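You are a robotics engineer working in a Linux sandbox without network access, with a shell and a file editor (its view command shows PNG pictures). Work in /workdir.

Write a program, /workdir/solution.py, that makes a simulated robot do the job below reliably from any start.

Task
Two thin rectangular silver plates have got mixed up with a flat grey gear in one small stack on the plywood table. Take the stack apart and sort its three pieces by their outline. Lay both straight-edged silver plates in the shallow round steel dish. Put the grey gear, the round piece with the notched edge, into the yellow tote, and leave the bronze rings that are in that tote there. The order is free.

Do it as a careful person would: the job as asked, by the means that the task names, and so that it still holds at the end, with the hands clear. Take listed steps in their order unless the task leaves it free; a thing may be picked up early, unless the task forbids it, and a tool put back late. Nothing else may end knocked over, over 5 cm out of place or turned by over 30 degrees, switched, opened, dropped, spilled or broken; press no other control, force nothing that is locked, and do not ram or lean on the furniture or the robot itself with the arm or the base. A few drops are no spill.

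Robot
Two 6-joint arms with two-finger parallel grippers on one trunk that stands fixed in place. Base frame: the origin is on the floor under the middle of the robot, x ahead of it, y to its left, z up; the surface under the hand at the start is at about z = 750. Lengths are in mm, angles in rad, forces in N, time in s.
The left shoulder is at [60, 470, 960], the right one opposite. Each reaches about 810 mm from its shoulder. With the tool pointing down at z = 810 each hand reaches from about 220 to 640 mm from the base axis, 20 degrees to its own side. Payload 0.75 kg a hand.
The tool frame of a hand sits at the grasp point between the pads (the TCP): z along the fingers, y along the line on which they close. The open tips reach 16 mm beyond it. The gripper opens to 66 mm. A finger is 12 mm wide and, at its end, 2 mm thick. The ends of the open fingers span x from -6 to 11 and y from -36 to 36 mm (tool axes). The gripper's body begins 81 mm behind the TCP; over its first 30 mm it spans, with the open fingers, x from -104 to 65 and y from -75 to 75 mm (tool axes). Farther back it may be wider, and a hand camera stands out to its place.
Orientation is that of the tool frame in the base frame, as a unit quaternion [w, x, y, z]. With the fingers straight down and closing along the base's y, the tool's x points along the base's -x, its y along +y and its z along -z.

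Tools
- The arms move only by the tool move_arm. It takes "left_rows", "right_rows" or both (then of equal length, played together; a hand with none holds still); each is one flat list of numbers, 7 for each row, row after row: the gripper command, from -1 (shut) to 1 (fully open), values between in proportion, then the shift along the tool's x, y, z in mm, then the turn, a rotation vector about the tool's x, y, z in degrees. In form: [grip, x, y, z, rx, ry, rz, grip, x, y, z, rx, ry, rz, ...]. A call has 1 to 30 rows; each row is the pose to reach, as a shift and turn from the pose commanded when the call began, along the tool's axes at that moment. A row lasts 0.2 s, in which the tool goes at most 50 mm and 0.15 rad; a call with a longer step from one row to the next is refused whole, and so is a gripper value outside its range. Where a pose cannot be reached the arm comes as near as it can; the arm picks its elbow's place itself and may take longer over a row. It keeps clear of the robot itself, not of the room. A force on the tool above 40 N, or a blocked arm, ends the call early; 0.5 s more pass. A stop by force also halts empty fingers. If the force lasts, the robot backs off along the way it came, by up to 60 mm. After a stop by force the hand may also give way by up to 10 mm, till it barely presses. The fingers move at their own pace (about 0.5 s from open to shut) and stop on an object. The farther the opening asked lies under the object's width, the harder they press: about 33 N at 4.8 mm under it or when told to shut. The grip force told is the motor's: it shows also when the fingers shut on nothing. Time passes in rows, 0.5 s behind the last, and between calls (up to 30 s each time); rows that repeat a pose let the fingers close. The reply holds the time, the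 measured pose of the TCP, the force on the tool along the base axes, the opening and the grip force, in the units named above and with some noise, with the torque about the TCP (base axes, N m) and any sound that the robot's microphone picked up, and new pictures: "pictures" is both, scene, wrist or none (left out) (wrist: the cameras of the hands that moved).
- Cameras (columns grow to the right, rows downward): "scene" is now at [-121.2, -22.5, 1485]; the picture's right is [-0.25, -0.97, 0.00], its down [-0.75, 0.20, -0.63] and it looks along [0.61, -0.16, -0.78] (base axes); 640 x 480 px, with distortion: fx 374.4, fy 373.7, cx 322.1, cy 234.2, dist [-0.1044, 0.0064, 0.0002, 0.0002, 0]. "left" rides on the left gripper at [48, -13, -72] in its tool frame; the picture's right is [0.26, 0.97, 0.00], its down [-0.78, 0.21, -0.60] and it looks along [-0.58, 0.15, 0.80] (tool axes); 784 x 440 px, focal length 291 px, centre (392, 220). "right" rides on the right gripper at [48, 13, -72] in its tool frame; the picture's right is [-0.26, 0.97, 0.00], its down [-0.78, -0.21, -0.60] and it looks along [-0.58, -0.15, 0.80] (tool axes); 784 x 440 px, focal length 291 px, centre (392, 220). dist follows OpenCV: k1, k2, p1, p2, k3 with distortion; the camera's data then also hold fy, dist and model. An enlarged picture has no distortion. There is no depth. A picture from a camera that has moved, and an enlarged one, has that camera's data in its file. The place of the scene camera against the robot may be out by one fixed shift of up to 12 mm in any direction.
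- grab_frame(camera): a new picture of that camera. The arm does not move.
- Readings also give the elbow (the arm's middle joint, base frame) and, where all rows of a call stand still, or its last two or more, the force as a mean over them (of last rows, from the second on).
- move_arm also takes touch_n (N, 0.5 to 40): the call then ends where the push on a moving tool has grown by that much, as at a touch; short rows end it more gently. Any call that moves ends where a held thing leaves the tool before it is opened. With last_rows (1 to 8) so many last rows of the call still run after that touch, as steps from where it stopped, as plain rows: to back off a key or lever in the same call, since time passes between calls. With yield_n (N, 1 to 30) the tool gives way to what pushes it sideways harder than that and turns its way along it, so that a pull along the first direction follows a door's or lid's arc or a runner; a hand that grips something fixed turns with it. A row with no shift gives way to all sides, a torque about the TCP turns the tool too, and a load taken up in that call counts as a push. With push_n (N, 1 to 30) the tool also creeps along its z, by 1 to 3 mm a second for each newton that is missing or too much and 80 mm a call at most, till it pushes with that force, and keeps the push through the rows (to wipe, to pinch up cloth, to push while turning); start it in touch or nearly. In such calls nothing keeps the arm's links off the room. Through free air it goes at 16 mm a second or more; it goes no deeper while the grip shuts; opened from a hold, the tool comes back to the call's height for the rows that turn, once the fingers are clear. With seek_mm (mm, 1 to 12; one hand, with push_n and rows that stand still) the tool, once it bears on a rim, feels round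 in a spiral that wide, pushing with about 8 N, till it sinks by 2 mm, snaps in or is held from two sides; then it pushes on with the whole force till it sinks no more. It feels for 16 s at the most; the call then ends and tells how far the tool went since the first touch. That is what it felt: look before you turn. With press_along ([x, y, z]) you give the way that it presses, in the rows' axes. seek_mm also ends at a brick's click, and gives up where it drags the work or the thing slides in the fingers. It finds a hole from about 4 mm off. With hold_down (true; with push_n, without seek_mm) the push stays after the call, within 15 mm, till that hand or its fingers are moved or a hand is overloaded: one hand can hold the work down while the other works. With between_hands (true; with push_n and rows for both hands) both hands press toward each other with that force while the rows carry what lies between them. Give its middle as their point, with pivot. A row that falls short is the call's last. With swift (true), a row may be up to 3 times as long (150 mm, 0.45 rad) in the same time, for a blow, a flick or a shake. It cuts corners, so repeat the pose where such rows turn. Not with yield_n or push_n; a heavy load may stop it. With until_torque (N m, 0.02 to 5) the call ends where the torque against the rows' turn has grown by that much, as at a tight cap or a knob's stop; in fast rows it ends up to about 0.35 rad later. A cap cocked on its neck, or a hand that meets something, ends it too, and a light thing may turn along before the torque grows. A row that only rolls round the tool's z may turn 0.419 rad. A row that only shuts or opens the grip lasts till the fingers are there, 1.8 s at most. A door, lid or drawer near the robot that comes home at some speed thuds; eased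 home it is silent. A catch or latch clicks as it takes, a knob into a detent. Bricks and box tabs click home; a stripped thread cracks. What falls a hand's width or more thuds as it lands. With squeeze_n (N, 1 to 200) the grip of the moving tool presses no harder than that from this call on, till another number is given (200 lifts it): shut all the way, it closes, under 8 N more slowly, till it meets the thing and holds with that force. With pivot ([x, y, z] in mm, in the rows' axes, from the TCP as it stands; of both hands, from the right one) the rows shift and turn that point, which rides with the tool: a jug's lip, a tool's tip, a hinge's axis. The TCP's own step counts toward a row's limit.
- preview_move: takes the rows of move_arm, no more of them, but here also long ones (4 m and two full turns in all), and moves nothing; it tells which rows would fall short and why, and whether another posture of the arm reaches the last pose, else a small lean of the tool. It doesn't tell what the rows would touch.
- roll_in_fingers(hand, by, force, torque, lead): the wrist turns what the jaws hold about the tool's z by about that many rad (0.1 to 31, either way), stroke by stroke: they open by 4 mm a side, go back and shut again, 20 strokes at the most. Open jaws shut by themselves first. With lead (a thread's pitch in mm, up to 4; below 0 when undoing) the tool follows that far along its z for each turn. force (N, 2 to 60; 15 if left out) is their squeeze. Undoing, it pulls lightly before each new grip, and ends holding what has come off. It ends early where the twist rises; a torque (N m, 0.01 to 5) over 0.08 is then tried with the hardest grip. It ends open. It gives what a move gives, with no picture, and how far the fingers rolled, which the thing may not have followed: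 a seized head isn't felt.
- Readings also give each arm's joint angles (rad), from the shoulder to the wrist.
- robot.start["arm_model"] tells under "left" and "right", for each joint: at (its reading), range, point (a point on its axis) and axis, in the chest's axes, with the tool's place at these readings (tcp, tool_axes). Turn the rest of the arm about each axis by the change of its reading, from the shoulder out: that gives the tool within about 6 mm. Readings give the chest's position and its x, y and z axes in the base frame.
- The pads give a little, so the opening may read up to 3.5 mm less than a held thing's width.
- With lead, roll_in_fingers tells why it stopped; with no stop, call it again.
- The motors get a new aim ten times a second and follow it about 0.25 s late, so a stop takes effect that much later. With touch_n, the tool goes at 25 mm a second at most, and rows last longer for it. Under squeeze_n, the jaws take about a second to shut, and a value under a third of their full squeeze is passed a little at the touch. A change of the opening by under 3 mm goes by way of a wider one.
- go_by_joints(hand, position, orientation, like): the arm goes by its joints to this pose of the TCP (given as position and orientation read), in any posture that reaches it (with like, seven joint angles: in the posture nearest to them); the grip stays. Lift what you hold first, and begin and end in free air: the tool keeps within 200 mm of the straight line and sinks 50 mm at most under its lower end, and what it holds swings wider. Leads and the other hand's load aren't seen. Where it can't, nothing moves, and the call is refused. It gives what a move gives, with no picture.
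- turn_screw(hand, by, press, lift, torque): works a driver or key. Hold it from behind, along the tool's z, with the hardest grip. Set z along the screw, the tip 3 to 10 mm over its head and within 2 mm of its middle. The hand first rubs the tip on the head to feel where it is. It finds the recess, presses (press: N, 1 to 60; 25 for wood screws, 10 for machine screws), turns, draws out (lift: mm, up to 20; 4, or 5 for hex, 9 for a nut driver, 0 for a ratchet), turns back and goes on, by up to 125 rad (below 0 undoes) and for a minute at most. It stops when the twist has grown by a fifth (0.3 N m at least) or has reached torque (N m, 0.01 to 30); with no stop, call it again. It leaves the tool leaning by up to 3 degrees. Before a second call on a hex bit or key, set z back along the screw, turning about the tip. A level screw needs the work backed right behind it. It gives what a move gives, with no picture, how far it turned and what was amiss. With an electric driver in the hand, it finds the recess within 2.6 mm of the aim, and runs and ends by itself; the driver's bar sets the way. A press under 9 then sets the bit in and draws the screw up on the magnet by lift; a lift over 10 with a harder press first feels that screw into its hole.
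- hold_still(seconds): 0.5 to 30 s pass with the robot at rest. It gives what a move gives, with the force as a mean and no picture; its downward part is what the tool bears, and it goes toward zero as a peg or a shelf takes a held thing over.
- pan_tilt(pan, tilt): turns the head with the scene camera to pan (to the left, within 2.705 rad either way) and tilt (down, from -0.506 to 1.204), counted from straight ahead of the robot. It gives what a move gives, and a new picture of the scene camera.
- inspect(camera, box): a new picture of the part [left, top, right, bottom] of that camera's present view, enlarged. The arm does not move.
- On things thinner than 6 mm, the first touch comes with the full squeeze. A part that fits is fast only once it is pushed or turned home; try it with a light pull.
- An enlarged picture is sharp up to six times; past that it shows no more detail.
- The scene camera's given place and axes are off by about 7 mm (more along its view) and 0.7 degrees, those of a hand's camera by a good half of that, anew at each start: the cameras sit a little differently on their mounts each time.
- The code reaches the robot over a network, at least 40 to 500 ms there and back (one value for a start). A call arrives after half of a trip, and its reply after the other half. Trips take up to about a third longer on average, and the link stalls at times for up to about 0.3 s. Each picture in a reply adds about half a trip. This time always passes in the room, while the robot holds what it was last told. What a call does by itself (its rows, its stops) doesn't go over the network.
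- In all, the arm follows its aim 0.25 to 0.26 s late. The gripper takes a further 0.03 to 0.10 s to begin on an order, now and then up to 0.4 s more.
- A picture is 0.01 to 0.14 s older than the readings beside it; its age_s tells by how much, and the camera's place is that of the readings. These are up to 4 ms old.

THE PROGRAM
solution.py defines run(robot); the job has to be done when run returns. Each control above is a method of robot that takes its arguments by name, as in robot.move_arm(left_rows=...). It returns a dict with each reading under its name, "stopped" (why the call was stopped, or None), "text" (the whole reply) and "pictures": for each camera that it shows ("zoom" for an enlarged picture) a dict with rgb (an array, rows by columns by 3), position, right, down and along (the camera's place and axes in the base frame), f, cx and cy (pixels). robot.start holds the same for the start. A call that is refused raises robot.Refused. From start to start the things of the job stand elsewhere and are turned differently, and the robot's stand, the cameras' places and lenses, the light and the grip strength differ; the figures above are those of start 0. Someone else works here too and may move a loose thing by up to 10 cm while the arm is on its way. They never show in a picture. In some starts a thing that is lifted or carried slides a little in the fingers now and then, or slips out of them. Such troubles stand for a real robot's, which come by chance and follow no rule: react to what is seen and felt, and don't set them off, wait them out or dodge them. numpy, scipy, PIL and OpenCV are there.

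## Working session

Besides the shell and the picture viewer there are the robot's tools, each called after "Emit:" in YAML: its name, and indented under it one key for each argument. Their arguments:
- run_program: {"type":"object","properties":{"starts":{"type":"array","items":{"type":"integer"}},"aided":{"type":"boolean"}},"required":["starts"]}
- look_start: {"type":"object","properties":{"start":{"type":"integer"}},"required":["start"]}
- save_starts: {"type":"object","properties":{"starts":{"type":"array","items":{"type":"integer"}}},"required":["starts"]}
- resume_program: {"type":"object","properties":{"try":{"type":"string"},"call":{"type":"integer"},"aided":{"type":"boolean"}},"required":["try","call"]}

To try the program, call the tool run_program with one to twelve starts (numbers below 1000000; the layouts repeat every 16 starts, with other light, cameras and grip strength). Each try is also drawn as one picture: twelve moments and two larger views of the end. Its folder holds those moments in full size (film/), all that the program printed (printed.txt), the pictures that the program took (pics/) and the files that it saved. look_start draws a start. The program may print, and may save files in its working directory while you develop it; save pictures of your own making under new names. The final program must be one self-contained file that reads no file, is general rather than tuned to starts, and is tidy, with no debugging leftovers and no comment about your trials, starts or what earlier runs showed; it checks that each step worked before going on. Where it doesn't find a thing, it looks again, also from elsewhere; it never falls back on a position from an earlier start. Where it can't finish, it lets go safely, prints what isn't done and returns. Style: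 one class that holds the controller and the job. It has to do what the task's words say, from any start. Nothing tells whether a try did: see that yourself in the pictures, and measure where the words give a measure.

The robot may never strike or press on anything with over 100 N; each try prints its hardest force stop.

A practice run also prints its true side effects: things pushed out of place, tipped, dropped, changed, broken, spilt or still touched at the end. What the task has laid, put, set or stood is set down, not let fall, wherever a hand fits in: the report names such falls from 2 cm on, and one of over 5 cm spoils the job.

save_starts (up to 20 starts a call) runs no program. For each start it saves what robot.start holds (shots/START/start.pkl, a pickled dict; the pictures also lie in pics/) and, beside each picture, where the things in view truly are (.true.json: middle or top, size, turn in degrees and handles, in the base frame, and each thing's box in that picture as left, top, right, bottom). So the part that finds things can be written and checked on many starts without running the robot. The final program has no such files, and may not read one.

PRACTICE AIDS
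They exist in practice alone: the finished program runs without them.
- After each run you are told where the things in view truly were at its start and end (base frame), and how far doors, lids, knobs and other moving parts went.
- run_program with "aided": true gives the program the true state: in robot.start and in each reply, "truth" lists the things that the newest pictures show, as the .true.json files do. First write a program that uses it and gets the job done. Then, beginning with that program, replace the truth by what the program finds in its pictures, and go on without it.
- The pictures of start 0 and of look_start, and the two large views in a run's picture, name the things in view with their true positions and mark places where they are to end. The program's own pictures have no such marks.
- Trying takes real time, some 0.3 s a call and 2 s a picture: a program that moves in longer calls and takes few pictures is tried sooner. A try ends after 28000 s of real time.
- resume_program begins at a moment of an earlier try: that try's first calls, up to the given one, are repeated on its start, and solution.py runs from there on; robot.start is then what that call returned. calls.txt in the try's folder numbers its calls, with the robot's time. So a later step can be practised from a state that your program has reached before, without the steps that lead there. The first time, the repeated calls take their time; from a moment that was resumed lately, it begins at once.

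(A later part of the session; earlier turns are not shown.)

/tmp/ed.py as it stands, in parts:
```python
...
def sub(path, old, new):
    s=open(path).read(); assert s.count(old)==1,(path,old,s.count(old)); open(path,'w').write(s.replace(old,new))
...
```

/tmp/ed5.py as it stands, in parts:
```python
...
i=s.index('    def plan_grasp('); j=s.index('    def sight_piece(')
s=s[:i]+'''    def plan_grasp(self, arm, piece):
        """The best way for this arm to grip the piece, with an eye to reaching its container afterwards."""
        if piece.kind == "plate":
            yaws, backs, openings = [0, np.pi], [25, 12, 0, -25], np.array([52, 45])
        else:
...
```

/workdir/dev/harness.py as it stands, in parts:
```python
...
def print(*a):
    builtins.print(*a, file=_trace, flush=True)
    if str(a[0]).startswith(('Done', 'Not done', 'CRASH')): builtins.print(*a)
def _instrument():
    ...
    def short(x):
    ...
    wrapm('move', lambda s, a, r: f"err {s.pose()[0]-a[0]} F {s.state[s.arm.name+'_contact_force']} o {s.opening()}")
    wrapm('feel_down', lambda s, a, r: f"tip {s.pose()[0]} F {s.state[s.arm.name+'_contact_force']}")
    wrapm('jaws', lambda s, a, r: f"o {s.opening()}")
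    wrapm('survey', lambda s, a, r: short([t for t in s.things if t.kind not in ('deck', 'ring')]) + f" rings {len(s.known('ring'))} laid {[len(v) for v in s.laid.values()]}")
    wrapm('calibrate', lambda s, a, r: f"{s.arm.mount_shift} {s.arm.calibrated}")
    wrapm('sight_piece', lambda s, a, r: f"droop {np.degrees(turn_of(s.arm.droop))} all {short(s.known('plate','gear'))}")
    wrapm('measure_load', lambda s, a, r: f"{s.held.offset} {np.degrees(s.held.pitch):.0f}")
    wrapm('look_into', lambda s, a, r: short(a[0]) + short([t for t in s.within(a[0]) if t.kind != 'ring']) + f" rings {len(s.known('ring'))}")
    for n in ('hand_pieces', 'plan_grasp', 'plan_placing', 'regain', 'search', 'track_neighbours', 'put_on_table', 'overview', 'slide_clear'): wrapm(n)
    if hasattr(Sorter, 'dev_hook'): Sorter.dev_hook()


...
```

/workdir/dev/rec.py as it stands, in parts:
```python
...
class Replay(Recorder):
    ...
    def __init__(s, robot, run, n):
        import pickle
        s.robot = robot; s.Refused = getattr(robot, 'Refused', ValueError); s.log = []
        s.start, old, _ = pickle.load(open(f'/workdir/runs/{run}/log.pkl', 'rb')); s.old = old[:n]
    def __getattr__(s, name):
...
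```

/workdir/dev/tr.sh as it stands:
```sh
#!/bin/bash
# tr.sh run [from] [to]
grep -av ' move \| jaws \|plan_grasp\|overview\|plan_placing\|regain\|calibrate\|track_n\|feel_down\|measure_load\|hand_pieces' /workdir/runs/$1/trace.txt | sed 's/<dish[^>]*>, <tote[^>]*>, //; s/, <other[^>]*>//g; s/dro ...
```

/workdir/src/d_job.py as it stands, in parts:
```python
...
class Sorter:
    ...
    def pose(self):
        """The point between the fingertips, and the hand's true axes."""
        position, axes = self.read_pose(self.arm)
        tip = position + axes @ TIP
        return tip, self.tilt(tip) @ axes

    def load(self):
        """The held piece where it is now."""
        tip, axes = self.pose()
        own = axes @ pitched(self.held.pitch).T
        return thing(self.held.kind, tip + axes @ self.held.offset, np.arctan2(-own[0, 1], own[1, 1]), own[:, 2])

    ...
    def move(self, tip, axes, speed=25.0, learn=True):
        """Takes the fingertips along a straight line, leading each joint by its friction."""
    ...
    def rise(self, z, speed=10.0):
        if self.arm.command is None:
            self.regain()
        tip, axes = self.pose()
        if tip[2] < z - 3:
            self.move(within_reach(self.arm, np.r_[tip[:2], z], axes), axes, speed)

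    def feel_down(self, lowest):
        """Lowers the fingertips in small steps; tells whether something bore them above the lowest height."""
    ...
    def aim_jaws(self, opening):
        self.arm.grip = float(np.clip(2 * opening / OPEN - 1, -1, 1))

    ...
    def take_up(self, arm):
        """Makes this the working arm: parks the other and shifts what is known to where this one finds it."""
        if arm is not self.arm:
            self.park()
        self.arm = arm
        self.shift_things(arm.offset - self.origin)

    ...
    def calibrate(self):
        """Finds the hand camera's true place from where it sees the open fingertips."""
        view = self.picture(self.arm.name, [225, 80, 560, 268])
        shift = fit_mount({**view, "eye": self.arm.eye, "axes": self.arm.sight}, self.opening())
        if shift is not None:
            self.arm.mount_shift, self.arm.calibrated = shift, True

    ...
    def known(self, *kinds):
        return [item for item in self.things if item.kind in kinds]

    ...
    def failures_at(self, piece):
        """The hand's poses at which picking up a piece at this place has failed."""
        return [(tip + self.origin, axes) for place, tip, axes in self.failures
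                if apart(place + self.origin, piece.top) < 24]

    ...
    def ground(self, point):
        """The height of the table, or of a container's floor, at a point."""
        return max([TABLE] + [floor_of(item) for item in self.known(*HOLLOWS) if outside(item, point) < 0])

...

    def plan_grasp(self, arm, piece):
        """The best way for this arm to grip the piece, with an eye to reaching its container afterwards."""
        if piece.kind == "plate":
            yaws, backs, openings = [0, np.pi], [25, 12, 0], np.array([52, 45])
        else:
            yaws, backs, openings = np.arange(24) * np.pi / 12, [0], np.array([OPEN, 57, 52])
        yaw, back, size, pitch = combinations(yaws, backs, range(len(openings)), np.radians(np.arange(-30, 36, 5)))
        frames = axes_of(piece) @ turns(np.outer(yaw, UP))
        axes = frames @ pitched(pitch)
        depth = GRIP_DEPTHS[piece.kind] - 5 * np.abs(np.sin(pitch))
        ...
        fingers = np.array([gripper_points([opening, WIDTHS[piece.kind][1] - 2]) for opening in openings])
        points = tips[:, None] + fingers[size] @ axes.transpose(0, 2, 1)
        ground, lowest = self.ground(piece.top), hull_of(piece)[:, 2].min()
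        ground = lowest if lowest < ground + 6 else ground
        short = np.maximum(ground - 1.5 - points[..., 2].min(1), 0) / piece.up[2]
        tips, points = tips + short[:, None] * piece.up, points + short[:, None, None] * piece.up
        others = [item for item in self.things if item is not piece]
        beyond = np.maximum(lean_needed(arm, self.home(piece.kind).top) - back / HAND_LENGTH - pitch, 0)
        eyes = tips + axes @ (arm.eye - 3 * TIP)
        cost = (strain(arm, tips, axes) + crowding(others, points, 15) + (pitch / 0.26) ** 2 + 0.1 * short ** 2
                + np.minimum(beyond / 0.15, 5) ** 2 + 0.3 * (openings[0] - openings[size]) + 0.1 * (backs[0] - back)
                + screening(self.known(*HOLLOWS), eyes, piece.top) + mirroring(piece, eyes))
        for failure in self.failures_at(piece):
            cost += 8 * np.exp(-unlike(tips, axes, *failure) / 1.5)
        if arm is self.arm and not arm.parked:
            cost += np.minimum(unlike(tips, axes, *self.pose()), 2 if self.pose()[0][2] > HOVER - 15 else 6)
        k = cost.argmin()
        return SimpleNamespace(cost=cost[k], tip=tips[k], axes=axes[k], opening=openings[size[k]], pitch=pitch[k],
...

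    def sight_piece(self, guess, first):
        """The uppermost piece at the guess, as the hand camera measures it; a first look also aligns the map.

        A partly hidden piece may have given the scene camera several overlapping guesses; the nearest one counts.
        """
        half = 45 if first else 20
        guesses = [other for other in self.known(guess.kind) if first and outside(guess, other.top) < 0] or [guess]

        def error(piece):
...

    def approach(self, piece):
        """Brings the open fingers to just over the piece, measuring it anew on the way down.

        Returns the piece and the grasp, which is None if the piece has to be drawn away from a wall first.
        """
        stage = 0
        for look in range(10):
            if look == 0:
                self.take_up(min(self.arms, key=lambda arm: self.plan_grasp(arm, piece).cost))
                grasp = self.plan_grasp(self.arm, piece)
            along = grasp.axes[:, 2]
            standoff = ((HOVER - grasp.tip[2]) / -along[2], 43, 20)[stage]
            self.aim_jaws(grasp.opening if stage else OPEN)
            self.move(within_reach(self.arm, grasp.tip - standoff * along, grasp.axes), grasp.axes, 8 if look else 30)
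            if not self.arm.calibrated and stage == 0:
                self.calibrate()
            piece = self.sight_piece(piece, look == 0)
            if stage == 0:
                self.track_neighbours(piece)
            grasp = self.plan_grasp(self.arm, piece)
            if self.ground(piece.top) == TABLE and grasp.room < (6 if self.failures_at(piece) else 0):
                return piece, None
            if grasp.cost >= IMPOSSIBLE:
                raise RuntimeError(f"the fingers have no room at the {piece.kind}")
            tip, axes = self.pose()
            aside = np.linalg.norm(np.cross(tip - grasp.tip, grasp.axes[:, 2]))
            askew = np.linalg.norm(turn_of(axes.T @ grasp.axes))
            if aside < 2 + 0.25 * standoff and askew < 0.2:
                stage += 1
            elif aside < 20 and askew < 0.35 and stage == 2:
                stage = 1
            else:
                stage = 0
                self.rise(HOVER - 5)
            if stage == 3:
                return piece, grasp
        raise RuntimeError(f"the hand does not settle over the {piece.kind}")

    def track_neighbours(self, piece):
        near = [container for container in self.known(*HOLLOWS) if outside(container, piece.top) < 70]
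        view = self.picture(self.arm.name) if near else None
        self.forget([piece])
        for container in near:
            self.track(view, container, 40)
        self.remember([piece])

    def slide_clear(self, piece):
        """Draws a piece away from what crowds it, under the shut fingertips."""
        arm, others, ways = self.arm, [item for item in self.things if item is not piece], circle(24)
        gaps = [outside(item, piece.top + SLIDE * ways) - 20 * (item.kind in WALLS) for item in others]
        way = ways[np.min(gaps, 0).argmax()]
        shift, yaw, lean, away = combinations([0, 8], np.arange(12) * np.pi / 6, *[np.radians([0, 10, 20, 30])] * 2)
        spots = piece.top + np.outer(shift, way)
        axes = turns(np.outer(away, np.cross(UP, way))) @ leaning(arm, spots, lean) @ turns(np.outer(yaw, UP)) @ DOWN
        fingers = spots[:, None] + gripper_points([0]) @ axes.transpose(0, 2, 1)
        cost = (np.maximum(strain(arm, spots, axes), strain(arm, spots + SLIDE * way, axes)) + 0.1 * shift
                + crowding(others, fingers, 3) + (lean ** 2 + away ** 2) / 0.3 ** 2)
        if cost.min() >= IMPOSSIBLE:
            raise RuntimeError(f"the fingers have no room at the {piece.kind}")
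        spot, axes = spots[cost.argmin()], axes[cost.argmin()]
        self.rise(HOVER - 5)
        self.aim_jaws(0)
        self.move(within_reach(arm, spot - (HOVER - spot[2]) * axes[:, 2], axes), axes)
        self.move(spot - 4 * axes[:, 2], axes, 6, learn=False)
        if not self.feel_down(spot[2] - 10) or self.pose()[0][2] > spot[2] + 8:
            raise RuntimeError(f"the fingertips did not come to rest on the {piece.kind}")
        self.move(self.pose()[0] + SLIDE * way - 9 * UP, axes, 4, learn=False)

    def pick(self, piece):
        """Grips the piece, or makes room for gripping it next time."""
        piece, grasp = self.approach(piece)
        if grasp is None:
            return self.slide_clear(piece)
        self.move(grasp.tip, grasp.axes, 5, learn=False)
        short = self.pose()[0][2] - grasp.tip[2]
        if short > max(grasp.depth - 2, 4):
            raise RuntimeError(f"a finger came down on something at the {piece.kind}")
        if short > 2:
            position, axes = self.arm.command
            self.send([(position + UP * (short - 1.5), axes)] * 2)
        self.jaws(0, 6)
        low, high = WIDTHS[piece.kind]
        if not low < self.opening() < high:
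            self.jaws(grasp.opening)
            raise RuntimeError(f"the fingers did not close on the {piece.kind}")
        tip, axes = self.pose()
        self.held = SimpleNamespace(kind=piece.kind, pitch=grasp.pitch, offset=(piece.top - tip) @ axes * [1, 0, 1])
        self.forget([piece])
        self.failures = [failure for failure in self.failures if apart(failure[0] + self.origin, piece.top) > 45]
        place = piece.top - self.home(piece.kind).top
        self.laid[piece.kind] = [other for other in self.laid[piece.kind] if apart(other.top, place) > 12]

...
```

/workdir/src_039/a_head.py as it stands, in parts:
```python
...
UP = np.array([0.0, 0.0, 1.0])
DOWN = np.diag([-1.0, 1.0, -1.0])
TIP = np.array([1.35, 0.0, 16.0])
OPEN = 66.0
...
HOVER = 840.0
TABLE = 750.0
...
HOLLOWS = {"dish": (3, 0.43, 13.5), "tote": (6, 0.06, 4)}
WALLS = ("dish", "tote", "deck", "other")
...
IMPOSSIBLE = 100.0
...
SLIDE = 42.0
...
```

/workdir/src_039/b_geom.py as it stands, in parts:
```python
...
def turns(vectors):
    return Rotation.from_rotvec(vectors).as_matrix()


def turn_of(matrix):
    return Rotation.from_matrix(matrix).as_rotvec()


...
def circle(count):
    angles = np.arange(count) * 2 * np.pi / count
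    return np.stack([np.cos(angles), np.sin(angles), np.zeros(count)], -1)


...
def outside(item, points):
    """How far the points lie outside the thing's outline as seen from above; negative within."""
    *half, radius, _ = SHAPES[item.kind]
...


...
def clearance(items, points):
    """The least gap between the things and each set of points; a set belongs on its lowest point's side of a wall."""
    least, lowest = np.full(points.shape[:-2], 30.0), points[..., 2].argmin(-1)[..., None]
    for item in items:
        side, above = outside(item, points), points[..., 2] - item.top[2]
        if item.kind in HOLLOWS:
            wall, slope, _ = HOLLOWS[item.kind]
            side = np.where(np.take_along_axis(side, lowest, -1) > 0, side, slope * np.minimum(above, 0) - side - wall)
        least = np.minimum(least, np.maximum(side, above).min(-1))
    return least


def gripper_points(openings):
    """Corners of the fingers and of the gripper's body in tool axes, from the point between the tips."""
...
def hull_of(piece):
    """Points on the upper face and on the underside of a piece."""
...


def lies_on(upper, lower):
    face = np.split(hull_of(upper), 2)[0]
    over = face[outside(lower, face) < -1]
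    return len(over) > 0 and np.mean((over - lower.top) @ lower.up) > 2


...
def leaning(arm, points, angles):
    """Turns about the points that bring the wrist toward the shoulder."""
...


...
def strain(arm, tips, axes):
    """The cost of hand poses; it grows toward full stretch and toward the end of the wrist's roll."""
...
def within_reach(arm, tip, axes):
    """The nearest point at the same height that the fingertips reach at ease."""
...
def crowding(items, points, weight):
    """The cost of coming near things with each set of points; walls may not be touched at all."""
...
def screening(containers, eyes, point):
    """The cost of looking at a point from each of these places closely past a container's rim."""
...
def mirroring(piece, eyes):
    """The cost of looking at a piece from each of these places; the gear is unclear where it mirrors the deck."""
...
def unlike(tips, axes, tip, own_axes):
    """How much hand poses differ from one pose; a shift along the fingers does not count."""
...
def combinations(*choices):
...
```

View /workdir/m0.png

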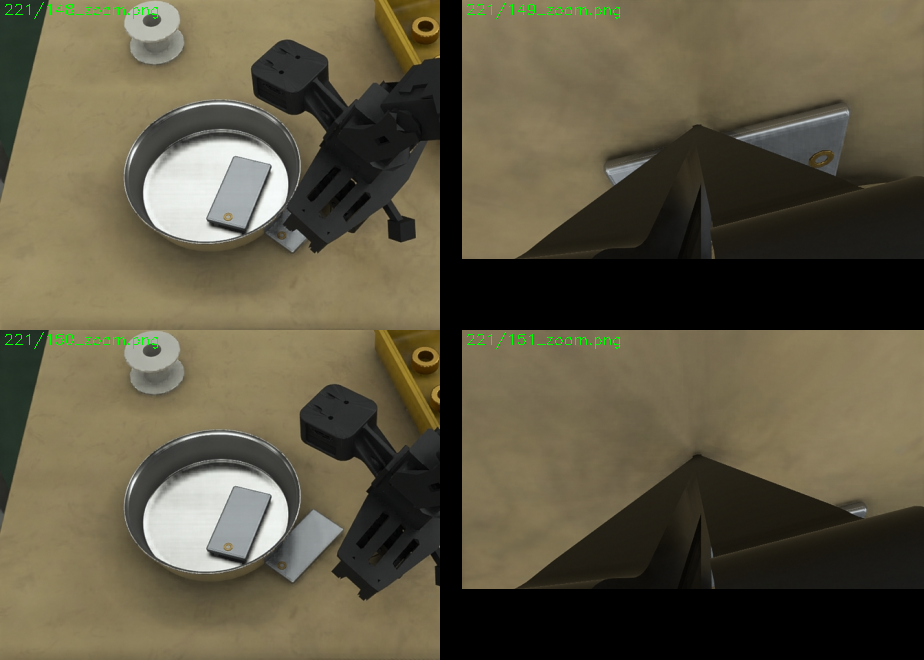

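```bash
cd /workdir; cp -r src src_057; python3 - <<'E'
exec(open('/tmp/ed.py').read().split("sub(A,")[0])
sub(B, '''            wall, slope, _ = HOLLOWS[item.kind]
            side = np.where(np.take_along_axis(side, lowest, -1) > 0, side, slope * np.minimum(above, 0) - side - wall)
''', '''            wall, slope, _ = HOLLOWS[item.kind]
            side = side - slope * np.minimum(above, 0)
            side = np.where(np.take_along_axis(side, lowest, -1) > 0, side, -side - wall)
''')
sub(B, '''def lies_on(upper, lower):''', '''def under_rim(container, piece):
    """Whether a piece on the table would catch on the container's flaring wall when lifted."""
    hull = hull_of(piece)
    return ((outside(container, hull) < -5) & (hull[:, 2] < container.top[2] - 20)).any()


def lies_on(upper, lower):''')
sub(D, "for item in self.known(*HOLLOWS) if outside(item, point) < 0])", "for item in self.known(*HOLLOWS) if outside(item, point) < -8])")
sub(D, '''    def plan_grasp(self, arm, piece):
''', '''    def pose_cost(self, arm, piece, tips, axes):
        """The cost of hand poses at a piece: for strain, a poor view, an earlier failure and a change of plan."""
        eyes = tips + axes @ (arm.eye - 3 * TIP)
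        cost = strain(arm, tips, axes) + screening(self.known(*HOLLOWS), eyes, piece.top) + mirroring(piece, eyes)
        for failure in self.failures_at(piece):
            cost += 8 * np.exp(-unlike(tips, axes, *failure) / 1.5)
        if arm is self.arm and not arm.parked:
            cost += np.minimum(unlike(tips, axes, *self.pose()), 2 if self.pose()[0][2] > HOVER - 15 else 6)
        return cost

    def plan_grasp(self, arm, piece):
''')
s=open(D).read()
a=s.index("        eyes = tips + axes @ (arm.eye - 3 * TIP)\n        cost = (strain"); b=s.index("    def sight_piece(")
s=s[:a]+'''        cost = (self.pose_cost(arm, piece, tips, axes) + crowding(others, points, 15) + (pitch / 0.26) ** 2
                + 0.1 * short ** 2 + np.minimum(beyond / 0.15, 5) ** 2 + 0.3 * (openings[0] - openings[size])
                + 0.1 * (backs[0] - back))
        k = cost.argmin()
        return SimpleNamespace(cost=cost[k], tip=tips[k], axes=axes[k], opening=openings[size[k]], pitch=pitch[k],
                               depth=depth[k] - short[k], room=clearance(self.known(*WALLS), points[k]))

    def plan_slide(self, piece):
        """The best way to set the shut fingertips well onto the piece and draw it away from what crowds it."""
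        arm, others, ways = self.arm, [item for item in self.things if item is not piece], circle(24)
        gaps = [outside(item, piece.top + SLIDE * ways) - 20 * (item.kind in WALLS) for item in others]
        way, leans = ways[np.min(gaps, 0).argmax()], np.radians([0, 10, 20, 30])
        shift, yaw, lean, away = combinations([-4, 0, 4, 8, 14, 20], np.arange(12) * np.pi / 6, leans, leans)
        tips = piece.top + np.outer(shift, way)
        axes = turns(np.outer(away, np.cross(UP, way))) @ leaning(arm, tips, lean) @ turns(np.outer(yaw, UP)) @ DOWN
        fingers = gripper_points([0])
        points = tips[:, None] + fingers @ axes.transpose(0, 2, 1)
        lift = (piece.top[2] - points[..., 2].min(1))[:, None] * UP
        tips, points = tips + lift, points + lift[:, None]
        brink = outside(piece, points[:, fingers[:, 2] == 0]).max(1)
        cost = (self.pose_cost(arm, piece, tips, axes) + strain(arm, tips + SLIDE * way, axes) / 2
                + crowding(others, points, 3) + 12 * np.exp(brink / 4) + (lean ** 2 + away ** 2) / 0.4 ** 2)
        k = cost.argmin()
        return SimpleNamespace(cost=cost[k], tip=tips[k], axes=axes[k], opening=0, way=way)

    def crowded(self, piece, grasp):
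        """Whether a piece on the table has to be drawn away from a wall before it can be gripped and lifted."""
        caught = any(under_rim(container, piece) for container in self.known(*HOLLOWS))
        return self.ground(piece.top) == TABLE and (caught or grasp.room < (6 if self.failures_at(piece) else 0))

'''+s[b:]
a=s.index("    def approach("); b=s.index("    def track_neighbours(")
s=s[:a]+'''    def approach(self, piece):
        """Brings the fingers to just over the piece, measuring it anew on the way down.

        Returns the piece and the plan, which is a slide if its opening is nil, and a grasp otherwise.
        """
        self.take_up(min(self.arms, key=lambda arm: self.plan_grasp(arm, piece).cost))
        plan, stage = self.plan_grasp(self.arm, piece), 0
        for look in range(10):
            along = plan.axes[:, 2]
            standoff = ((HOVER - plan.tip[2]) / -along[2], 43, 20)[stage]
            self.aim_jaws(plan.opening if stage else OPEN)
            self.move(within_reach(self.arm, plan.tip - standoff * along, plan.axes), plan.axes, 8 if look else 30)
            if not self.arm.calibrated and stage == 0:
                self.calibrate()
            piece = self.sight_piece(piece, look == 0)
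            if stage == 0:
                self.track_neighbours(piece)
            if plan.opening:
                plan = self.plan_grasp(self.arm, piece)
            if not plan.opening or self.crowded(piece, plan):
                plan = self.plan_slide(piece)
            if plan.cost >= IMPOSSIBLE:
                raise RuntimeError(f"the fingers have no room at the {piece.kind}")
            tip, axes = self.pose()
            aside = np.linalg.norm(np.cross(tip - plan.tip, plan.axes[:, 2]))
            askew = np.linalg.norm(turn_of(axes.T @ plan.axes))
            if aside < 2 + 0.25 * standoff and askew < 0.2:
                stage += 1
            elif aside < 20 and askew < 0.35 and stage == 2:
                stage = 1
            else:
                stage = 0
                self.rise(HOVER - 5)
            if stage >= (3 if plan.opening else 2):
                return piece, plan
        raise RuntimeError(f"the hand does not settle over the {piece.kind}")

'''+s[b:]
a=s.index("    def slide_clear("); b=s.index("        self.move(grasp.tip, grasp.axes, 5, learn=False)")
s=s[:a]+'''    def slide_clear(self, piece, slide):
        """Draws a piece along under the shut fingertips."""
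        self.aim_jaws(0)
        self.move(slide.tip - 4 * slide.axes[:, 2], slide.axes, 6, learn=False)
        if not self.feel_down(slide.tip[2] - 10) or self.pose()[0][2] > slide.tip[2] + 8:
            raise RuntimeError(f"the fingertips did not come to rest on the {piece.kind}")
        self.move(self.pose()[0] + SLIDE * slide.way - 9 * UP, slide.axes, 4, learn=False)

    def pick(self, piece):
        """Grips the piece, or makes room for gripping it next time."""
        piece, plan = self.approach(piece)
        if plan.opening:
            self.grip(piece, plan)
        else:
            self.slide_clear(piece, plan)

    def grip(self, piece, grasp):
        """Lowers the open fingers round the piece, shuts them and checks that they hold it."""
'''+s[b:]
open(D,'w').write(s)
E
sed -i "s/'overview', 'slide_clear')/'overview', 'slide_clear', 'plan_slide')/" dev/harness.py; cat dev/build.py; cat dev/chaos2.py; cat dev/b3.sh
```

```text
import sys,glob
# build.py final | dev | replay RUN N [extra files] | extra FILE
s=''.join(open(f).read() for f in sorted(glob.glob('/workdir/src/[a-d]_*.py')))
if sys.argv[1]!='final':
    s+=open('/workdir/dev/rec.py').read()+'\nREPLAY=%r\n'%(((sys.argv[2],int(sys.argv[3])) if sys.argv[1]=='replay' else None),)+open('/workdir/dev/harness.py').read()
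    for f in (sys.argv[2:] if sys.argv[1]=='extra' else sys.argv[4:]): s+=open(f).read()
open('/workdir/solution.py','w').write(s); compile(s,'solution.py','exec'); print(len(s.splitlines()),'lines')


ROUNDS = 20
def _hook():
    carry = Sorter.carry_to
    def carry_to(self, plan, back=0.0):
        if not hasattr(self, 'drops'):
            self.drops = {'plate': 0, 'gear': 0}; self.rng = np.random.default_rng(int(abs(self.state['left_position'][0] * 1000 + self.head['eye'][0] * 77)) + 5)
        kind = self.held.kind; home = self.home(kind); tip, axes = self.pose()
        if self.drops[kind] >= (2 if kind == 'plate' else 1) or outside(home, tip) < 0 or outside(home, plan.tip) > 0: return carry(self, plan, back)
        self.drops[kind] += 1
        want = self.rng.uniform(16, 34) if kind == 'plate' else self.rng.uniform(26, 38); move = self.move; calls = []
        def cut(t, a, speed=25.0, learn=True):
            if speed != 18: return move(t, a, speed, learn)
            t0, a0 = self.pose(); w = turn_of(a @ a0.T)
            for u in np.linspace(0, 1, 60):
                tt, aa = t0 + u * (t - t0), turn(w * u) @ a0
                if outside(home, tt + aa @ self.held.offset) < want: break
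            if kind == 'plate':
                g = np.array([outside(home, tt + aa @ self.held.offset + d) for d in np.eye(3)[:2]]) - outside(home, tt + aa @ self.held.offset)
                now = np.arctan2(-aa[0, 1], aa[1, 1]); w = wrap(2 * (np.arctan2(g[1], g[0]) + np.pi / 2 + self.rng.normal(0, 0.2) - now)) / 2
                c = tt + aa @ self.held.offset; ab = spin(w) @ aa; tb = c - ab @ self.held.offset
                if strain(self.arm, tb, ab) < IMPOSSIBLE: tt, aa = tb, ab
            move(tt, aa, speed); self.jaws(self.opening() + 14, 2); self.jaws(0, 4)
        self.move = cut
        try: carry(self, plan, back)
        finally:
            del self.move
            self.robot.hold_still(seconds=1.0); self.picture('scene'); T = self.robot.log[-1][2].get('truth') or []; T = T['things'] if isinstance(T, dict) else T
            print('DROP', kind, f'want {want:.0f} #{len(self.robot.log)}', [(t['centre'], t['tilt'], t['yaw']) for t in T if t['name'] == ('lot plate' if kind == 'plate' else 'spur gear')], [t['centre'] for t in T if t['name'] == ('steel parts dish' if kind == 'plate' else 'odd parts tote')])
    Sorter.carry_to = carry_to
Sorter.dev_hook = staticmethod(_hook)
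cd /workdir; python3 dev/build.py extra dev/chaos3.py && python3 - <<'F'
s=open('/workdir/solution.py').read(); old="[0, np.pi], [25, 12, 0], np"; assert s.count(old)==1
open('/workdir/solution.py','w').write(s.replace(old,"[0, np.pi], BACKS, np"))
F
```

Emit:
save_starts:
  starts: [221]

```text
shots/221: start.pkl, pics/000_scene.true.json, pics/000_right.true.json, pics/000_left.true.json
```

```bash
cd /workdir; mkdir -p /tmp/pseudo; python3 - <<'E'
import pickle
s=pickle.load(open('shots/221/start.pkl','rb')); pickle.dump((s,[],[]),open('/tmp/pseudo/221.pkl','wb'))
E
sed -i "s#pickle.load(open(f'/workdir/runs/{run}/log.pkl', 'rb'))#pickle.load(open(run if run.endswith('.pkl') else f'/workdir/runs/{run}/log.pkl', 'rb'))#" dev/rec.py
mkdir -p dev/pseudo; cp /tmp/pseudo/221.pkl dev/pseudo/; python3 dev/build.py replay /workdir/dev/pseudo/221.pkl 0
```

```text
1509 lines
```

Emit:
resume_program:
  try: "057_start221"
  call: 89

```text
start 221: the program ran to its end; ended at 303 s after 84 calls; force stops 0; side effects: none; picture: runs/064_start221/film.png
truly, at the start (base frame, mm): lot plate middle [290.0, -50.0, 769.0], turned 0.0 degrees; steel parts dish middle [371.0, 108.0, 771.0], turned 90.0 degrees; spur gear middle [290.0, -50.0, 761.0], turned 0.0 degrees; odd parts tote middle [519.0, -139.0, 775.0], turned 110.0 degrees; lot plate middle [290.0, -50.0, 752.0], turned 0.0 degrees; bronze bush middle [457.0, -129.0, 760.0], turned 95.0 degrees; bronze bush middle [476.0, -187.0, 760.0], turned 134.0 degrees; bronze bush middle [507.0, -106.0, 760.0], turned 104.0 degrees; bronze bush middle [531.0, -172.0, 760.0], turned 87.0 degrees; bronze bush middle [559.0, -87.0, 760.0], turned 97.0 degrees; bronze bush middle [584.0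, -147.0, 760.0], turned 130.0 degrees; coil bobbin middle [550.0, 180.0, 768.0], turned 0.0 degrees
truly, at the end (base frame, mm): lot plate middle [363.0, 87.0, 766.0], turned -17.0 degrees; steel parts dish middle [371.0, 108.0, 771.0], turned 90.0 degrees; spur gear middle [499.0, -146.0, 760.0], turned 30.0 degrees; odd parts tote middle [519.0, -138.0, 775.0], turned 110.0 degrees; lot plate middle [377.0, 122.0, 766.0], turned 159.0 degrees; bronze bush middle [476.0, -186.0, 760.0], turned 134.0 degrees
Done: all three pieces are sorted.
```

Emit:
resume_program:
  try: "057_start221"
  call: 169

```text
start 221: the program ran to its end; ended at 699 s after 130 calls; force stops 0; side effects: lot plate was let fall 5 cm into its place; picture: runs/065_start221/film.png
truly, at the start (base frame, mm): lot plate middle [290.0, -50.0, 769.0], turned 0.0 degrees; steel parts dish middle [371.0, 108.0, 771.0], turned 90.0 degrees; spur gear middle [290.0, -50.0, 761.0], turned 0.0 degrees; odd parts tote middle [519.0, -139.0, 775.0], turned 110.0 degrees; lot plate middle [290.0, -50.0, 752.0], turned 0.0 degrees; bronze bush middle [457.0, -129.0, 760.0], turned 95.0 degrees; bronze bush middle [476.0, -187.0, 760.0], turned 134.0 degrees; bronze bush middle [507.0, -106.0, 760.0], turned 104.0 degrees; bronze bush middle [531.0, -172.0, 760.0], turned 87.0 degrees; bronze bush middle [559.0, -87.0, 760.0], turned 97.0 degrees; bronze bush middle [584.0, -147.0, 760.0], turned 130.0 degrees; coil bobbin middle [550.0, 180.0, 768.0], turned 0.0 degrees
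truly, at the end (base frame, mm): lot plate middle [363.0, 87.0, 766.0], turned -17.0 degrees; steel parts dish middle [371.0, 108.0, 771.0], turned 90.0 degrees; spur gear middle [499.0, -146.0, 760.0], turned 30.0 degrees; odd parts tote middle [519.0, -138.0, 775.0], turned 110.0 degrees; lot plate middle [350.0, 36.0, 752.0], turned -39.0 degrees; bronze bush middle [476.0, -186.0, 760.0], turned 134.0 degrees
Not done: 1 plate not seen laid in the dish
```

```bash
cd /workdir; cp solution_final_v4.py solution.py; for r in 063 064; do W=200 bash dev/tr.sh ${r}_start221 | grep -av 'look_into' | head -24; echo; done
```

```text
 161.2 #10 survey [] -> None [<plate [369.6 84.4 771.5] y163 t0 s1.00>, <gear [ 516.7 -151.4 762. ] y0 t0 s1.00>, <plate [347.2 21.3 764. ] y141 t0 s0.86>] rings 6 laid [0, 0]
Trying again: the plate is not where it was
 187.5 #23 survey [] -> None [<plate [369.6 84.4 771.5] y163 t0 s1.00>, <gear [ 516.6 -151.5 762. ] y0 t0 s1.00>, <plate [347.2 21.3 764. ] y141 t0 s0.88>] rings 6 laid [0, 0]
 200.7 #26 sight_piece [<plate [347.2 21.3 764. ] y141 t0 s0.88>, True] -> <plate [341.6 21. 749.6] y146 t0 s0.93> all [<plate [354.6 83.6 771.5] y163 t0 s1.00>, <gear [ 501.6 -152.2 762. ] y0 t0 s1.0
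 200.7 #27 plan_slide [<plate [341.6 21. 749.6] y146 t0 s0.93>] -> <plan c3.0 [341.6 21. 751.3] y60 t20 opening=0.00> 
 207.1 #29 sight_piece [<plate [341.6 21. 749.6] y146 t0 s0.93>, False] -> <plate [339.6 28.6 754.5] y148 t0 s0.96> all [<plate [348.9 90.1 771.5] y168 t0 s1.00>, <gear [ 499.6 -144.6 762. ] y0 t0 s1.
 207.1 #30 plan_slide [<plate [339.6 28.6 754.5] y148 t0 s0.96>] -> <plan c1.7 [339.6 28.6 756.2] y60 t20 opening=0.00> 
 210.8 #32 sight_piece [<plate [339.6 28.6 754.5] y148 t0 s0.96>, False] -> <plate [341. 28.8 754.5] y147 t0 s0.96> all [<plate [348.3 89. 771.5] y168 t0 s1.00>, <gear [ 501.1 -144.4 762. ] y0 t0 s1.0
 210.8 #32 plan_slide [<plate [341. 28.8 754.5] y147 t0 s0.96>] -> <plan c1.3 [341. 28.8 756.3] y60 t20 opening=0.00> 
 221.5 #38 slide_clear [<plate [341. 28.8 754.5] y147 t0 s0.96>, <plan c1.3 [341. 28.8 756.3] y60 t20 opening=0.00>] -> None 
 231.3 #46 survey [] -> None [<plate [369.6 84.4 771.5] y163 t0 s1.00>, <gear [ 516.7 -151.5 762. ] y0 t0 s1.00>, <plate [339.9 -9.9 764. ] y140 t0 s1.00>] rings 6 laid [0, 0]
 243.9 #49 sight_piece [<plate [324.9 -10.7 764. ] y140 t0 s1.00>, True] -> <plate [334.6 -8.9 749.4] y146 t0 s0.99> all [<plate [355.3 85.6 771.5] y163 t0 s1.00>, <gear [ 502.4 -150.2 762. ] y0 t0 s1
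 247.3 #52 sight_piece [<plate [334.6 -8.9 749.4] y146 t0 s0.99>, False] -> <plate [334.2 -9.4 749. ] y146 t0 s0.97> all [<plate [344.7 85.6 771.5] y161 t0 s1.00>, <gear [ 502. -150.7 762. ] y0 t0 s1.
 249.8 #54 sight_piece [<plate [334.2 -9.4 749. ] y146 t0 s0.97>, False] -> <plate [333.9 -8.6 749.5] y146 t0 s0.93> all [<plate [344.4 86.4 771.5] y161 t0 s1.00>, <gear [ 501.7 -149.9 762. ] y0 t0 s1
 299.8 #84 survey [] -> None [<plate [369.6 84.5 771.5] y164 t0 s0.97>, <plate [384.1 120.5 771.5] y159 t0 s0.97>, <gear [ 516.6 -151.5 762. ] y0 t0 s1.00>] rings 6 laid [1, 0]
Done: all three pieces are sorted.
grep: /workdir/runs/063_start221/trace.txt: No such file or directory
```

```bash
cd /workdir; grep -a 'survey\|hand_pieces\|search' runs/065_start221/trace.txt | sed 's/  */ /g' | cut -c1-330 | head -12; grep -a 'hand_pieces' runs/064_start221/trace.txt | sed 's/  */ /g' | cut -c1-250 | head -2; python3 - <<'E'
import pickle,cv2,numpy as np
def sheet(run,sel,out):
    s,log,views=pickle.load(open(f'/workdir/runs/{run}/log.pkl','rb'))
    print([(i,t,n) for i,(t,v,n) in enumerate(views)][:16])
    return [cv2.imdecode(np.frombuffer(views[i][1]['rgb'],np.uint8),1) for i in sel]
ims=sheet('065_start221',[1,3,4,5,6,7,8],0)+sheet('064_start221',[6],0)
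ims=[cv2.resize(i,(int(i.shape[1]*300/i.shape[0]),300)) for i in ims]
rows=[np.hstack(ims[:4]),np.hstack(ims[4:])]; w=max(r.shape[1] for r in rows)
cv2.imwrite('/workdir/m0.png',np.vstack([np.pad(r,((0,0),(0,w-r.shape[1]),(0,0))) for r in rows]))
E
```

```text
 354.7 #10 survey [] -> None [<dish [381.1 107.2 792. ] y-0 t0 s0.78>, <tote [ 535.4 -142.1 800. ] y-70 t0 s1.19>, <plate [369.6 84.4 771.5] y163 t0 s1.00>, <gear [ 516.7 -151.4 762. ] y0 t0 s1.00>, <plate [351.1 32. 764. ] y141 t0 s0.57>, <other [574.5 184.5 795. ] y0 t0 s1.00>] rings 6 laid [0, 0]
 367.9 #14 hand_pieces [[351.1 32. 764. ], 45, [<plate [351.1 32. 764. ] y141 t0 s0.57>]] -> [<plate [357.1 83.3 757. ] y168 t3 s0.58>] 
 381.5 #23 survey [] -> None [<dish [381.2 107.2 792. ] y-3 t0 s0.78>, <tote [ 535.4 -142.2 800. ] y-70 t0 s1.19>, <plate [369.6 84.4 771.5] y163 t0 s1.00>, <gear [ 516.7 -151.4 762. ] y0 t0 s1.00>, <other [363. 16.5 795. ] y0 t0 s1.00>, <other [574.5 184.5 795. ] y0 t0 s1.00>] rings 6 laid [0, 0]
 390.6 #25 hand_pieces [[215. 0. 762.], 85] -> [] 
 393.5 #27 hand_pieces [[215. -80. 762.], 85] -> [] 
 402.7 #30 hand_pieces [[215. 80. 762.], 85] -> [] 
 412.2 #33 hand_pieces [[ 215. -160. 762.], 85] -> [] 
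 421.3 #36 hand_pieces [[215. 160. 762.], 85] -> [] 
 425.2 #38 hand_pieces [[363. 16.5 762. ], 85] -> [<plate [353.3 77.2 766.5] y163 t5 s0.81>, <plate [331.5 26.2 764.2] y149 t42 s0.58>] 
 428.3 #40 hand_pieces [[381.2 107.2 762. ], 85] -> [<plate [352.7 76.9 773.1] y163 t3 s0.98>] 
 437.1 #43 hand_pieces [[ 535.4 -142.2 762. ], 85] -> [<gear [ 504.8 -148.9 766.3] y0 t6 s1.00>] 
 447.0 #46 hand_pieces [[574.5 184.5 762. ], 85] -> [] 
 174.3 #14 hand_pieces [[347.2 21.3 764. ], 45, [<plate [347.2 21.3 764. ] y141 t0 s0.86>]] -> [] 
 200.7 #26 hand_pieces [[347.2 21.3 764. ], 45, [<plate [347.2 21.3 764. ] y141 t0 s0.88>]] -> [<plate [346.3 21.2 747.6] y146 t3 s0.93>] 
[(0, 'overview', 6), (1, 'survey', 7), (2, 'survey', 8), (3, 'survey', 9), (4, 'survey', 10), (5, 'calibrate', 13), (6, 'hand_pieces', 14), (7, 'overview', 19), (8, 'survey', 20), (9, 'survey', 21), (10, 'survey', 22), (11, 'survey', 23), (12, 'hand_pieces', 25), (13, 'hand_pieces', 27), (14, 'hand_pieces', 30), (15, 'hand_pieces', 33)]
[(0, 'overview', 6), (1, 'survey', 7), (2, 'survey', 8), (3, 'survey', 9), (4, 'survey', 10), (5, 'calibrate', 13), (6, 'hand_pieces', 14), (7, 'overview', 19), (8, 'survey', 20), (9, 'survey', 21), (10, 'survey', 22), (11, 'survey', 23), (12, 'hand_pieces', 26), (13, 'track_neighbours', 27), (14, 'hand_pieces', 29), (15, 'track_neighbours', 30)]
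```

View /workdir/m0.png

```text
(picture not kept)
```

```bash
cd /workdir; grep -n '^def ' src/c_vis.py; cat dev/offl.py
```

```text
5:def view_of(picture):
10:def project(view, points):
15:def at_height(view, points, z):
21:def pixels_per_mm(view, point):
25:def sample(image, pixels):
29:def seen(view, name, points, blur=0.0):
36:def add_colours(view, wood):
56:def hide(view, points):
63:def peaks(score, least, spacing, most):
69:def band(inner, outer, step, sector=None):
79:def hole_scores(plan, hole, inner, outer, step, spare=0):
89:def off_line(a, b, points):
94:def falling_edges(image, a, b, outward, reach, keep):
123:def fit_mount(view, opening):
156:def search_plates(view, middle, half):
182:def fit_plate(view, guess, reach):
223:def search_gears(view, middle, half):
230:def fit_gear(view, guess):
266:def fit_piece(view, guess):
275:def find_pieces(view, middles, half, expected=()):
287:def margin(piece):
292:def sure(pieces):
298:def silhouette(view, container, points):
304:def fit_container(view, guess, half):
340:def find_rings(view, tote):
348:def ring_edges(view, grid):
359:def fit_rings(view, tote, tops, about):
374:def table_area(view, grid):
"""Offline replay: ns = prog(); replay(ns, run) after hooking ns['Sorter']."""
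import glob,pickle,sys,numpy as np,cv2,builtins
def prog(src='/workdir/src'):
    s=''.join(open(f).read() for f in sorted(glob.glob(src+'/[a-d]_*.py')))+open('/workdir/dev/rec.py').read()
    ns={}; exec(compile(s,'sol','exec'),ns); return ns
class End(BaseException): pass
class Dead:
    Refused=KeyError
    def __getattr__(s,n): raise End()
def replay(ns,run,n=10**6):
    r=ns['Replay'](Dead(),run,n); s=ns['Sorter'](r)
    try: s.sort()
    except End: pass
    except AssertionError as e: print('diverged',run,e)
    return s
```

```bash
cd /workdir; sed -n '15,122p;156,222p;266,297p' src/c_vis.py
```

```text
def at_height(view, points, z):
    """Where the camera's rays through the points reach the height z."""
    rays = points - view["eye"]
    return view["eye"] + rays * (z - view["eye"][2]) / rays[..., 2:]


def pixels_per_mm(view, point):
    return view["f"] / max((point - view["eye"]) @ view["axes"][2], 10)


def sample(image, pixels):
    return ndi.map_coordinates(image, [pixels[..., 1], pixels[..., 0]], order=1, cval=np.nan)


def seen(view, name, points, blur=0.0):
    """One of the view's maps at these points, blurred by so many mm; NaN where they are hidden."""
    sigma = blur * pixels_per_mm(view, points.reshape(-1, 3).mean(0))
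    image = cv2.GaussianBlur(view[name], (0, 0), sigma) if sigma > 0.5 else view[name]
    return sample(np.where(view["hidden"], np.nan, image), project(view, points))


def add_colours(view, wood):
    """Adds maps that compare each pixel with the plywood, so that light and colour cast do not matter."""
    rgb = cv2.GaussianBlur(view["rgb"].astype(np.float32), (0, 0), 0.8)
    warm = (rgb[..., 0] + rgb[..., 1]) / 2
    ratio = (rgb[..., 2] + 1) / (warm + 1)
    low, high = (0.45, 0.84) if wood is None else (wood - 0.07, wood + 0.07)
    woody = (ratio > low) & (ratio < high) & (warm > 45) & (rgb[..., 0] > 0.92 * rgb[..., 1])
    if woody.mean() > 0.1:
        wood = float(np.median(ratio[woody]))
    level = np.median(warm[woody]) if woody.mean() > 0.05 else max(np.percentile(warm, 70), 45)
    usual = wood or 0.65
    view.update(wood=wood, blue=ratio / usual, light=warm / level, grey=(rgb[..., 2] - usual * warm) / level,
                pale=np.maximum(rgb[..., 2] - 0.55 * usual * warm, 0) / level)
    dark = (view["light"] < 0.33) & (view["blue"] > 0.75)
    parts, _ = ndi.label(ndi.binary_opening(dark, iterations=4))
    border = np.concatenate([parts[5], parts[-6], parts[:, 5], parts[:, -6]])
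    view["hidden"] = ndi.binary_dilation(np.isin(parts, border[border > 0]), iterations=4)
    return view


def hide(view, points):
    """The view without what lies behind the hull of these points."""
    mask = view["hidden"].astype(np.uint8)
    hull = cv2.convexHull(np.rint(project(view, points)).astype(np.int32))
    return {**view, "hidden": cv2.fillConvexPoly(mask, hull, 1) > 0}


def peaks(score, least, spacing, most):
    """Indices of the highest local maxima of a map."""
    found = np.argwhere((score == ndi.maximum_filter(score, int(spacing))) & (score > least))
    return sorted(map(tuple, found), key=lambda at: -score[at])[:most]


def band(inner, outer, step, sector=None):
    """A kernel that takes the mean over an annulus, or over its part toward a direction."""
    offsets = level_grid([0, 0, 0], outer, step)
    radius = apart(offsets, 0)
    kernel = (radius >= inner) & (radius <= outer)
    if sector is not None:
        kernel &= offsets @ sector > 0.9 * radius
    return kernel / kernel.sum()


def hole_scores(plan, hole, inner, outer, step, spare=0):
    """For each point, how much darker it is than a ring round it; so many eighths of that may be dark too."""
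    known = np.isfinite(plan)
    plan = np.where(known, plan, 0).astype(np.float32)
    sectors = np.sort([cv2.filter2D(plan, -1, band(inner, outer, step, way)) for way in circle(8)], 0)
    ring = sectors[:spare + 1].mean(0)
    middle = cv2.filter2D(np.where(known, plan, 3).astype(np.float32), -1, band(0, hole, step))
    return np.clip((ring - middle) / (np.abs(ring) + 0.1), 0, 1)


def off_line(a, b, points):
    d = unit(b - a)
    return (points - a) @ [d[1], -d[0]]


def falling_edges(image, a, b, outward, reach, keep):
    """Straight edges near the line a-b at which the image falls: (strength, points), best first."""
    t = np.linspace(0.06, 0.94, 30)
    along = unit(b - a)
    normal = np.array([along[1], -along[0]])
    normal *= np.sign(normal @ outward)
    s = np.arange(-reach - 3, reach + 3.1, 0.5)
    grid = (a + t[:, None] * (b - a))[:, None] + s[:, None] * normal
    profile = np.mean([sample(image, grid + w * along) for w in (-1, 0, 1)], 0)
    fall = np.zeros_like(profile)
    fall[:, 2:-2] = np.nan_to_num(profile[:, :-4] - profile[:, 4:])
    skew = np.ceil(min(reach, 0.12 * np.linalg.norm(b - a)))
    shear = np.rint(2 * np.arange(-skew, skew + 1)[:, None] * (t - 0.5)).astype(int)
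    index = np.clip(np.arange(len(s)) + shear[:, :, None], 0, len(s) - 1)
    rows = np.arange(len(t))
    score = (np.sign(fall) * np.sqrt(np.abs(fall)))[rows[:, None], index].mean(1)
    best = score.max(0)
    edges = []
    for peak, in peaks(best, max(0.35 * best.max(), 1e-3), 9, keep + 1):
        window = np.clip(index[score[:, peak].argmax(), :, peak, None] + np.arange(-3, 4), 1, len(s) - 2)
        at = window[rows, fall[rows[:, None], window].argmax(1)]
        y0, y1, y2 = (fall[rows, at + k] for k in (-1, 0, 1))
        good = (y0 > 0) & (y2 > 0) & (y1 >= y0) & (y1 >= y2) & (y1 > 0.3 * np.percentile(y1, 80))
        if good.sum() >= 5:
            fine = 0.25 * (y0 - y2) / np.minimum(y0 - 2 * y1 + y2, -1e-9)
            edges.append((best[peak], (grid[rows, at] + fine[:, None] * normal)[good]))
    return edges[:keep]


def search_plates(view, middle, half):
    """Places near middle that have a plate's four straight edges, best first."""
    step = 0.8
    grid = level_grid(middle, half + 42, step)
    slopes = np.nan_to_num(np.gradient(seen(view, "grey", grid, 0.3), step)).astype(np.float32)
    size = grid.shape[:2]
    centre = ((size[0] - 1) / 2,) * 2
    best, best_yaw = np.zeros(size, np.float32), np.zeros(size)
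    for yaw in np.arange(0, np.pi, np.pi / 60):
        warp = cv2.getRotationMatrix2D(centre, -np.degrees(yaw), 1)
        sides = []
        for axis in (0, 1):
            way = spin(yaw)[:2, axis].astype(np.float32)
            rise = cv2.warpAffine(np.tanh(np.tensordot(way, slopes, 1) / 0.02), warp, size)
            rise = ndi.uniform_filter1d(rise, int(0.9 * PLATE_FACE[1 - axis] / step), 1 - axis)
            for sign in (1, -1):
                strongest = ndi.maximum_filter1d(-sign * rise, 7 - 2 * axis, axis)
                sides.append(np.roll(strongest, -sign * round(PLATE_FACE[axis] / 2 / step), axis))
        score = (np.mean(sides, 0) + np.min(sides, 0)) / 2
        score = cv2.warpAffine(score, warp, size, flags=cv2.INTER_LINEAR | cv2.WARP_INVERSE_MAP)
        best_yaw[score > best] = yaw
        best = np.maximum(best, score)
    best = ndi.gaussian_filter(best, 1) * (apart(grid, middle) <= half)
    return [thing("plate", grid[at], best_yaw[at], score=float(best[at])) for at in peaks(best, 0.3, 12 / step, 4)]


def fit_plate(view, guess, reach):
    """A plate's upper face in space, from its edges; the score is the share of them that fits."""
    image = np.where(view["hidden"], np.nan, view["grey"])
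    x = np.r_[guess.top, guess.yaw, np.cross(UP, guess.up)[:2]]
    scale = pixels_per_mm(view, guess.top)
    steps = np.diag([0.1, 0.1, 0.1, 1e-3, 1e-3, 1e-3])

    def corners(x):
        return project(view, x[:3] + (CORNERS * PLATE_FACE) @ (turn([x[4], x[5], 0]) @ spin(x[3])).T)

    def misfit(x, edges):
        c = corners(x)
        return np.concatenate([off_line(c[i], c[(i + 1) % 4], e) / scale for i, e in enumerate(edges)] + [x[4:] * 0.6])

    def ends(points):
        mid = points.mean(0)
        d = np.linalg.svd(points - mid)[2][0]
        return mid + np.outer([-1, 1], d) * np.std((points - mid) @ d)

    for pixels, keep in ((reach * scale, 3), (max(0.7 * scale, 2), 1)):
        c = corners(x)
        sides = [(a, b, a + b - 2 * c.mean(0), pixels, keep) for a, b in zip(c, np.roll(c, -1, 0))]
        found = [falling_edges(image, *side) or falling_edges(-image, *side) for side in sides]
        if not all(found):
            return None
        choices = []
        for edges in itertools.product(*[[(s / f[0][0], p, ends(p)) for s, p in f] for f in found]):
            y, short = x.copy(), [e[2] for e in edges]
            for _ in range(3):
                r = misfit(y, short)
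                jacobian = np.array([misfit(y + d, short) - r for d in steps]).T
                y -= np.linalg.lstsq(jacobian, r, rcond=None)[0] @ steps
            cost = np.linalg.norm(misfit(y, short)) - 0.25 * sum(e[0] for e in edges)
            choices.append((cost, y, [e[1] for e in edges]))
        _, x, edges = min(choices, key=lambda choice: choice[0])
        fit = least_squares(misfit, x, args=(edges,), loss="soft_l1", f_scale=0.1, x_scale=np.diag(steps))
        x = fit.x
    share = np.sum(np.abs(fit.fun[:-2]) < max(0.15, 0.5 / scale)) / 120
    return thing("plate", x[:3], x[3], turn([x[4], x[5], 0]) @ UP, share)


def fit_piece(view, guess):
    """The piece that the picture shows at a guess, or None if nothing there fits well."""
    fit = fit_plate(view, guess, 5) if guess.kind == "plate" else fit_gear(view, guess)
    leeway = 0.09 * (view["eye"][2] - guess.top[2]) + 20
    if fit and fit.score > FAIR[fit.kind] and fit.up[2] > 0.6 and abs(fit.top[2] - guess.top[2]) < leeway:
        return fit
    return None


def find_pieces(view, middles, half, expected=()):
    """The plates and the gear that the picture shows near any of the middles, the most fully seen first."""
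    guesses = list(expected)
    for middle in middles:
        guesses += search_gears(view, middle, half) + search_plates(view, middle, half)
    pieces = []
    for fit in sorted(filter(None, (fit_piece(view, guess) for guess in guesses)), key=lambda fit: -fit.score):
        if not any(p.kind == fit.kind and apart(at_height(view, fit.top, p.top[2]), p.top) < 16 for p in pieces):
            pieces.append(fit)
    return pieces


def margin(piece):
    """How much better a piece fits its picture than a reflection or a label would."""
    return piece.score - SURE[piece.kind]


def sure(pieces):
    return [piece for piece in pieces if margin(piece) > 0]


# ---- finding the containers
```

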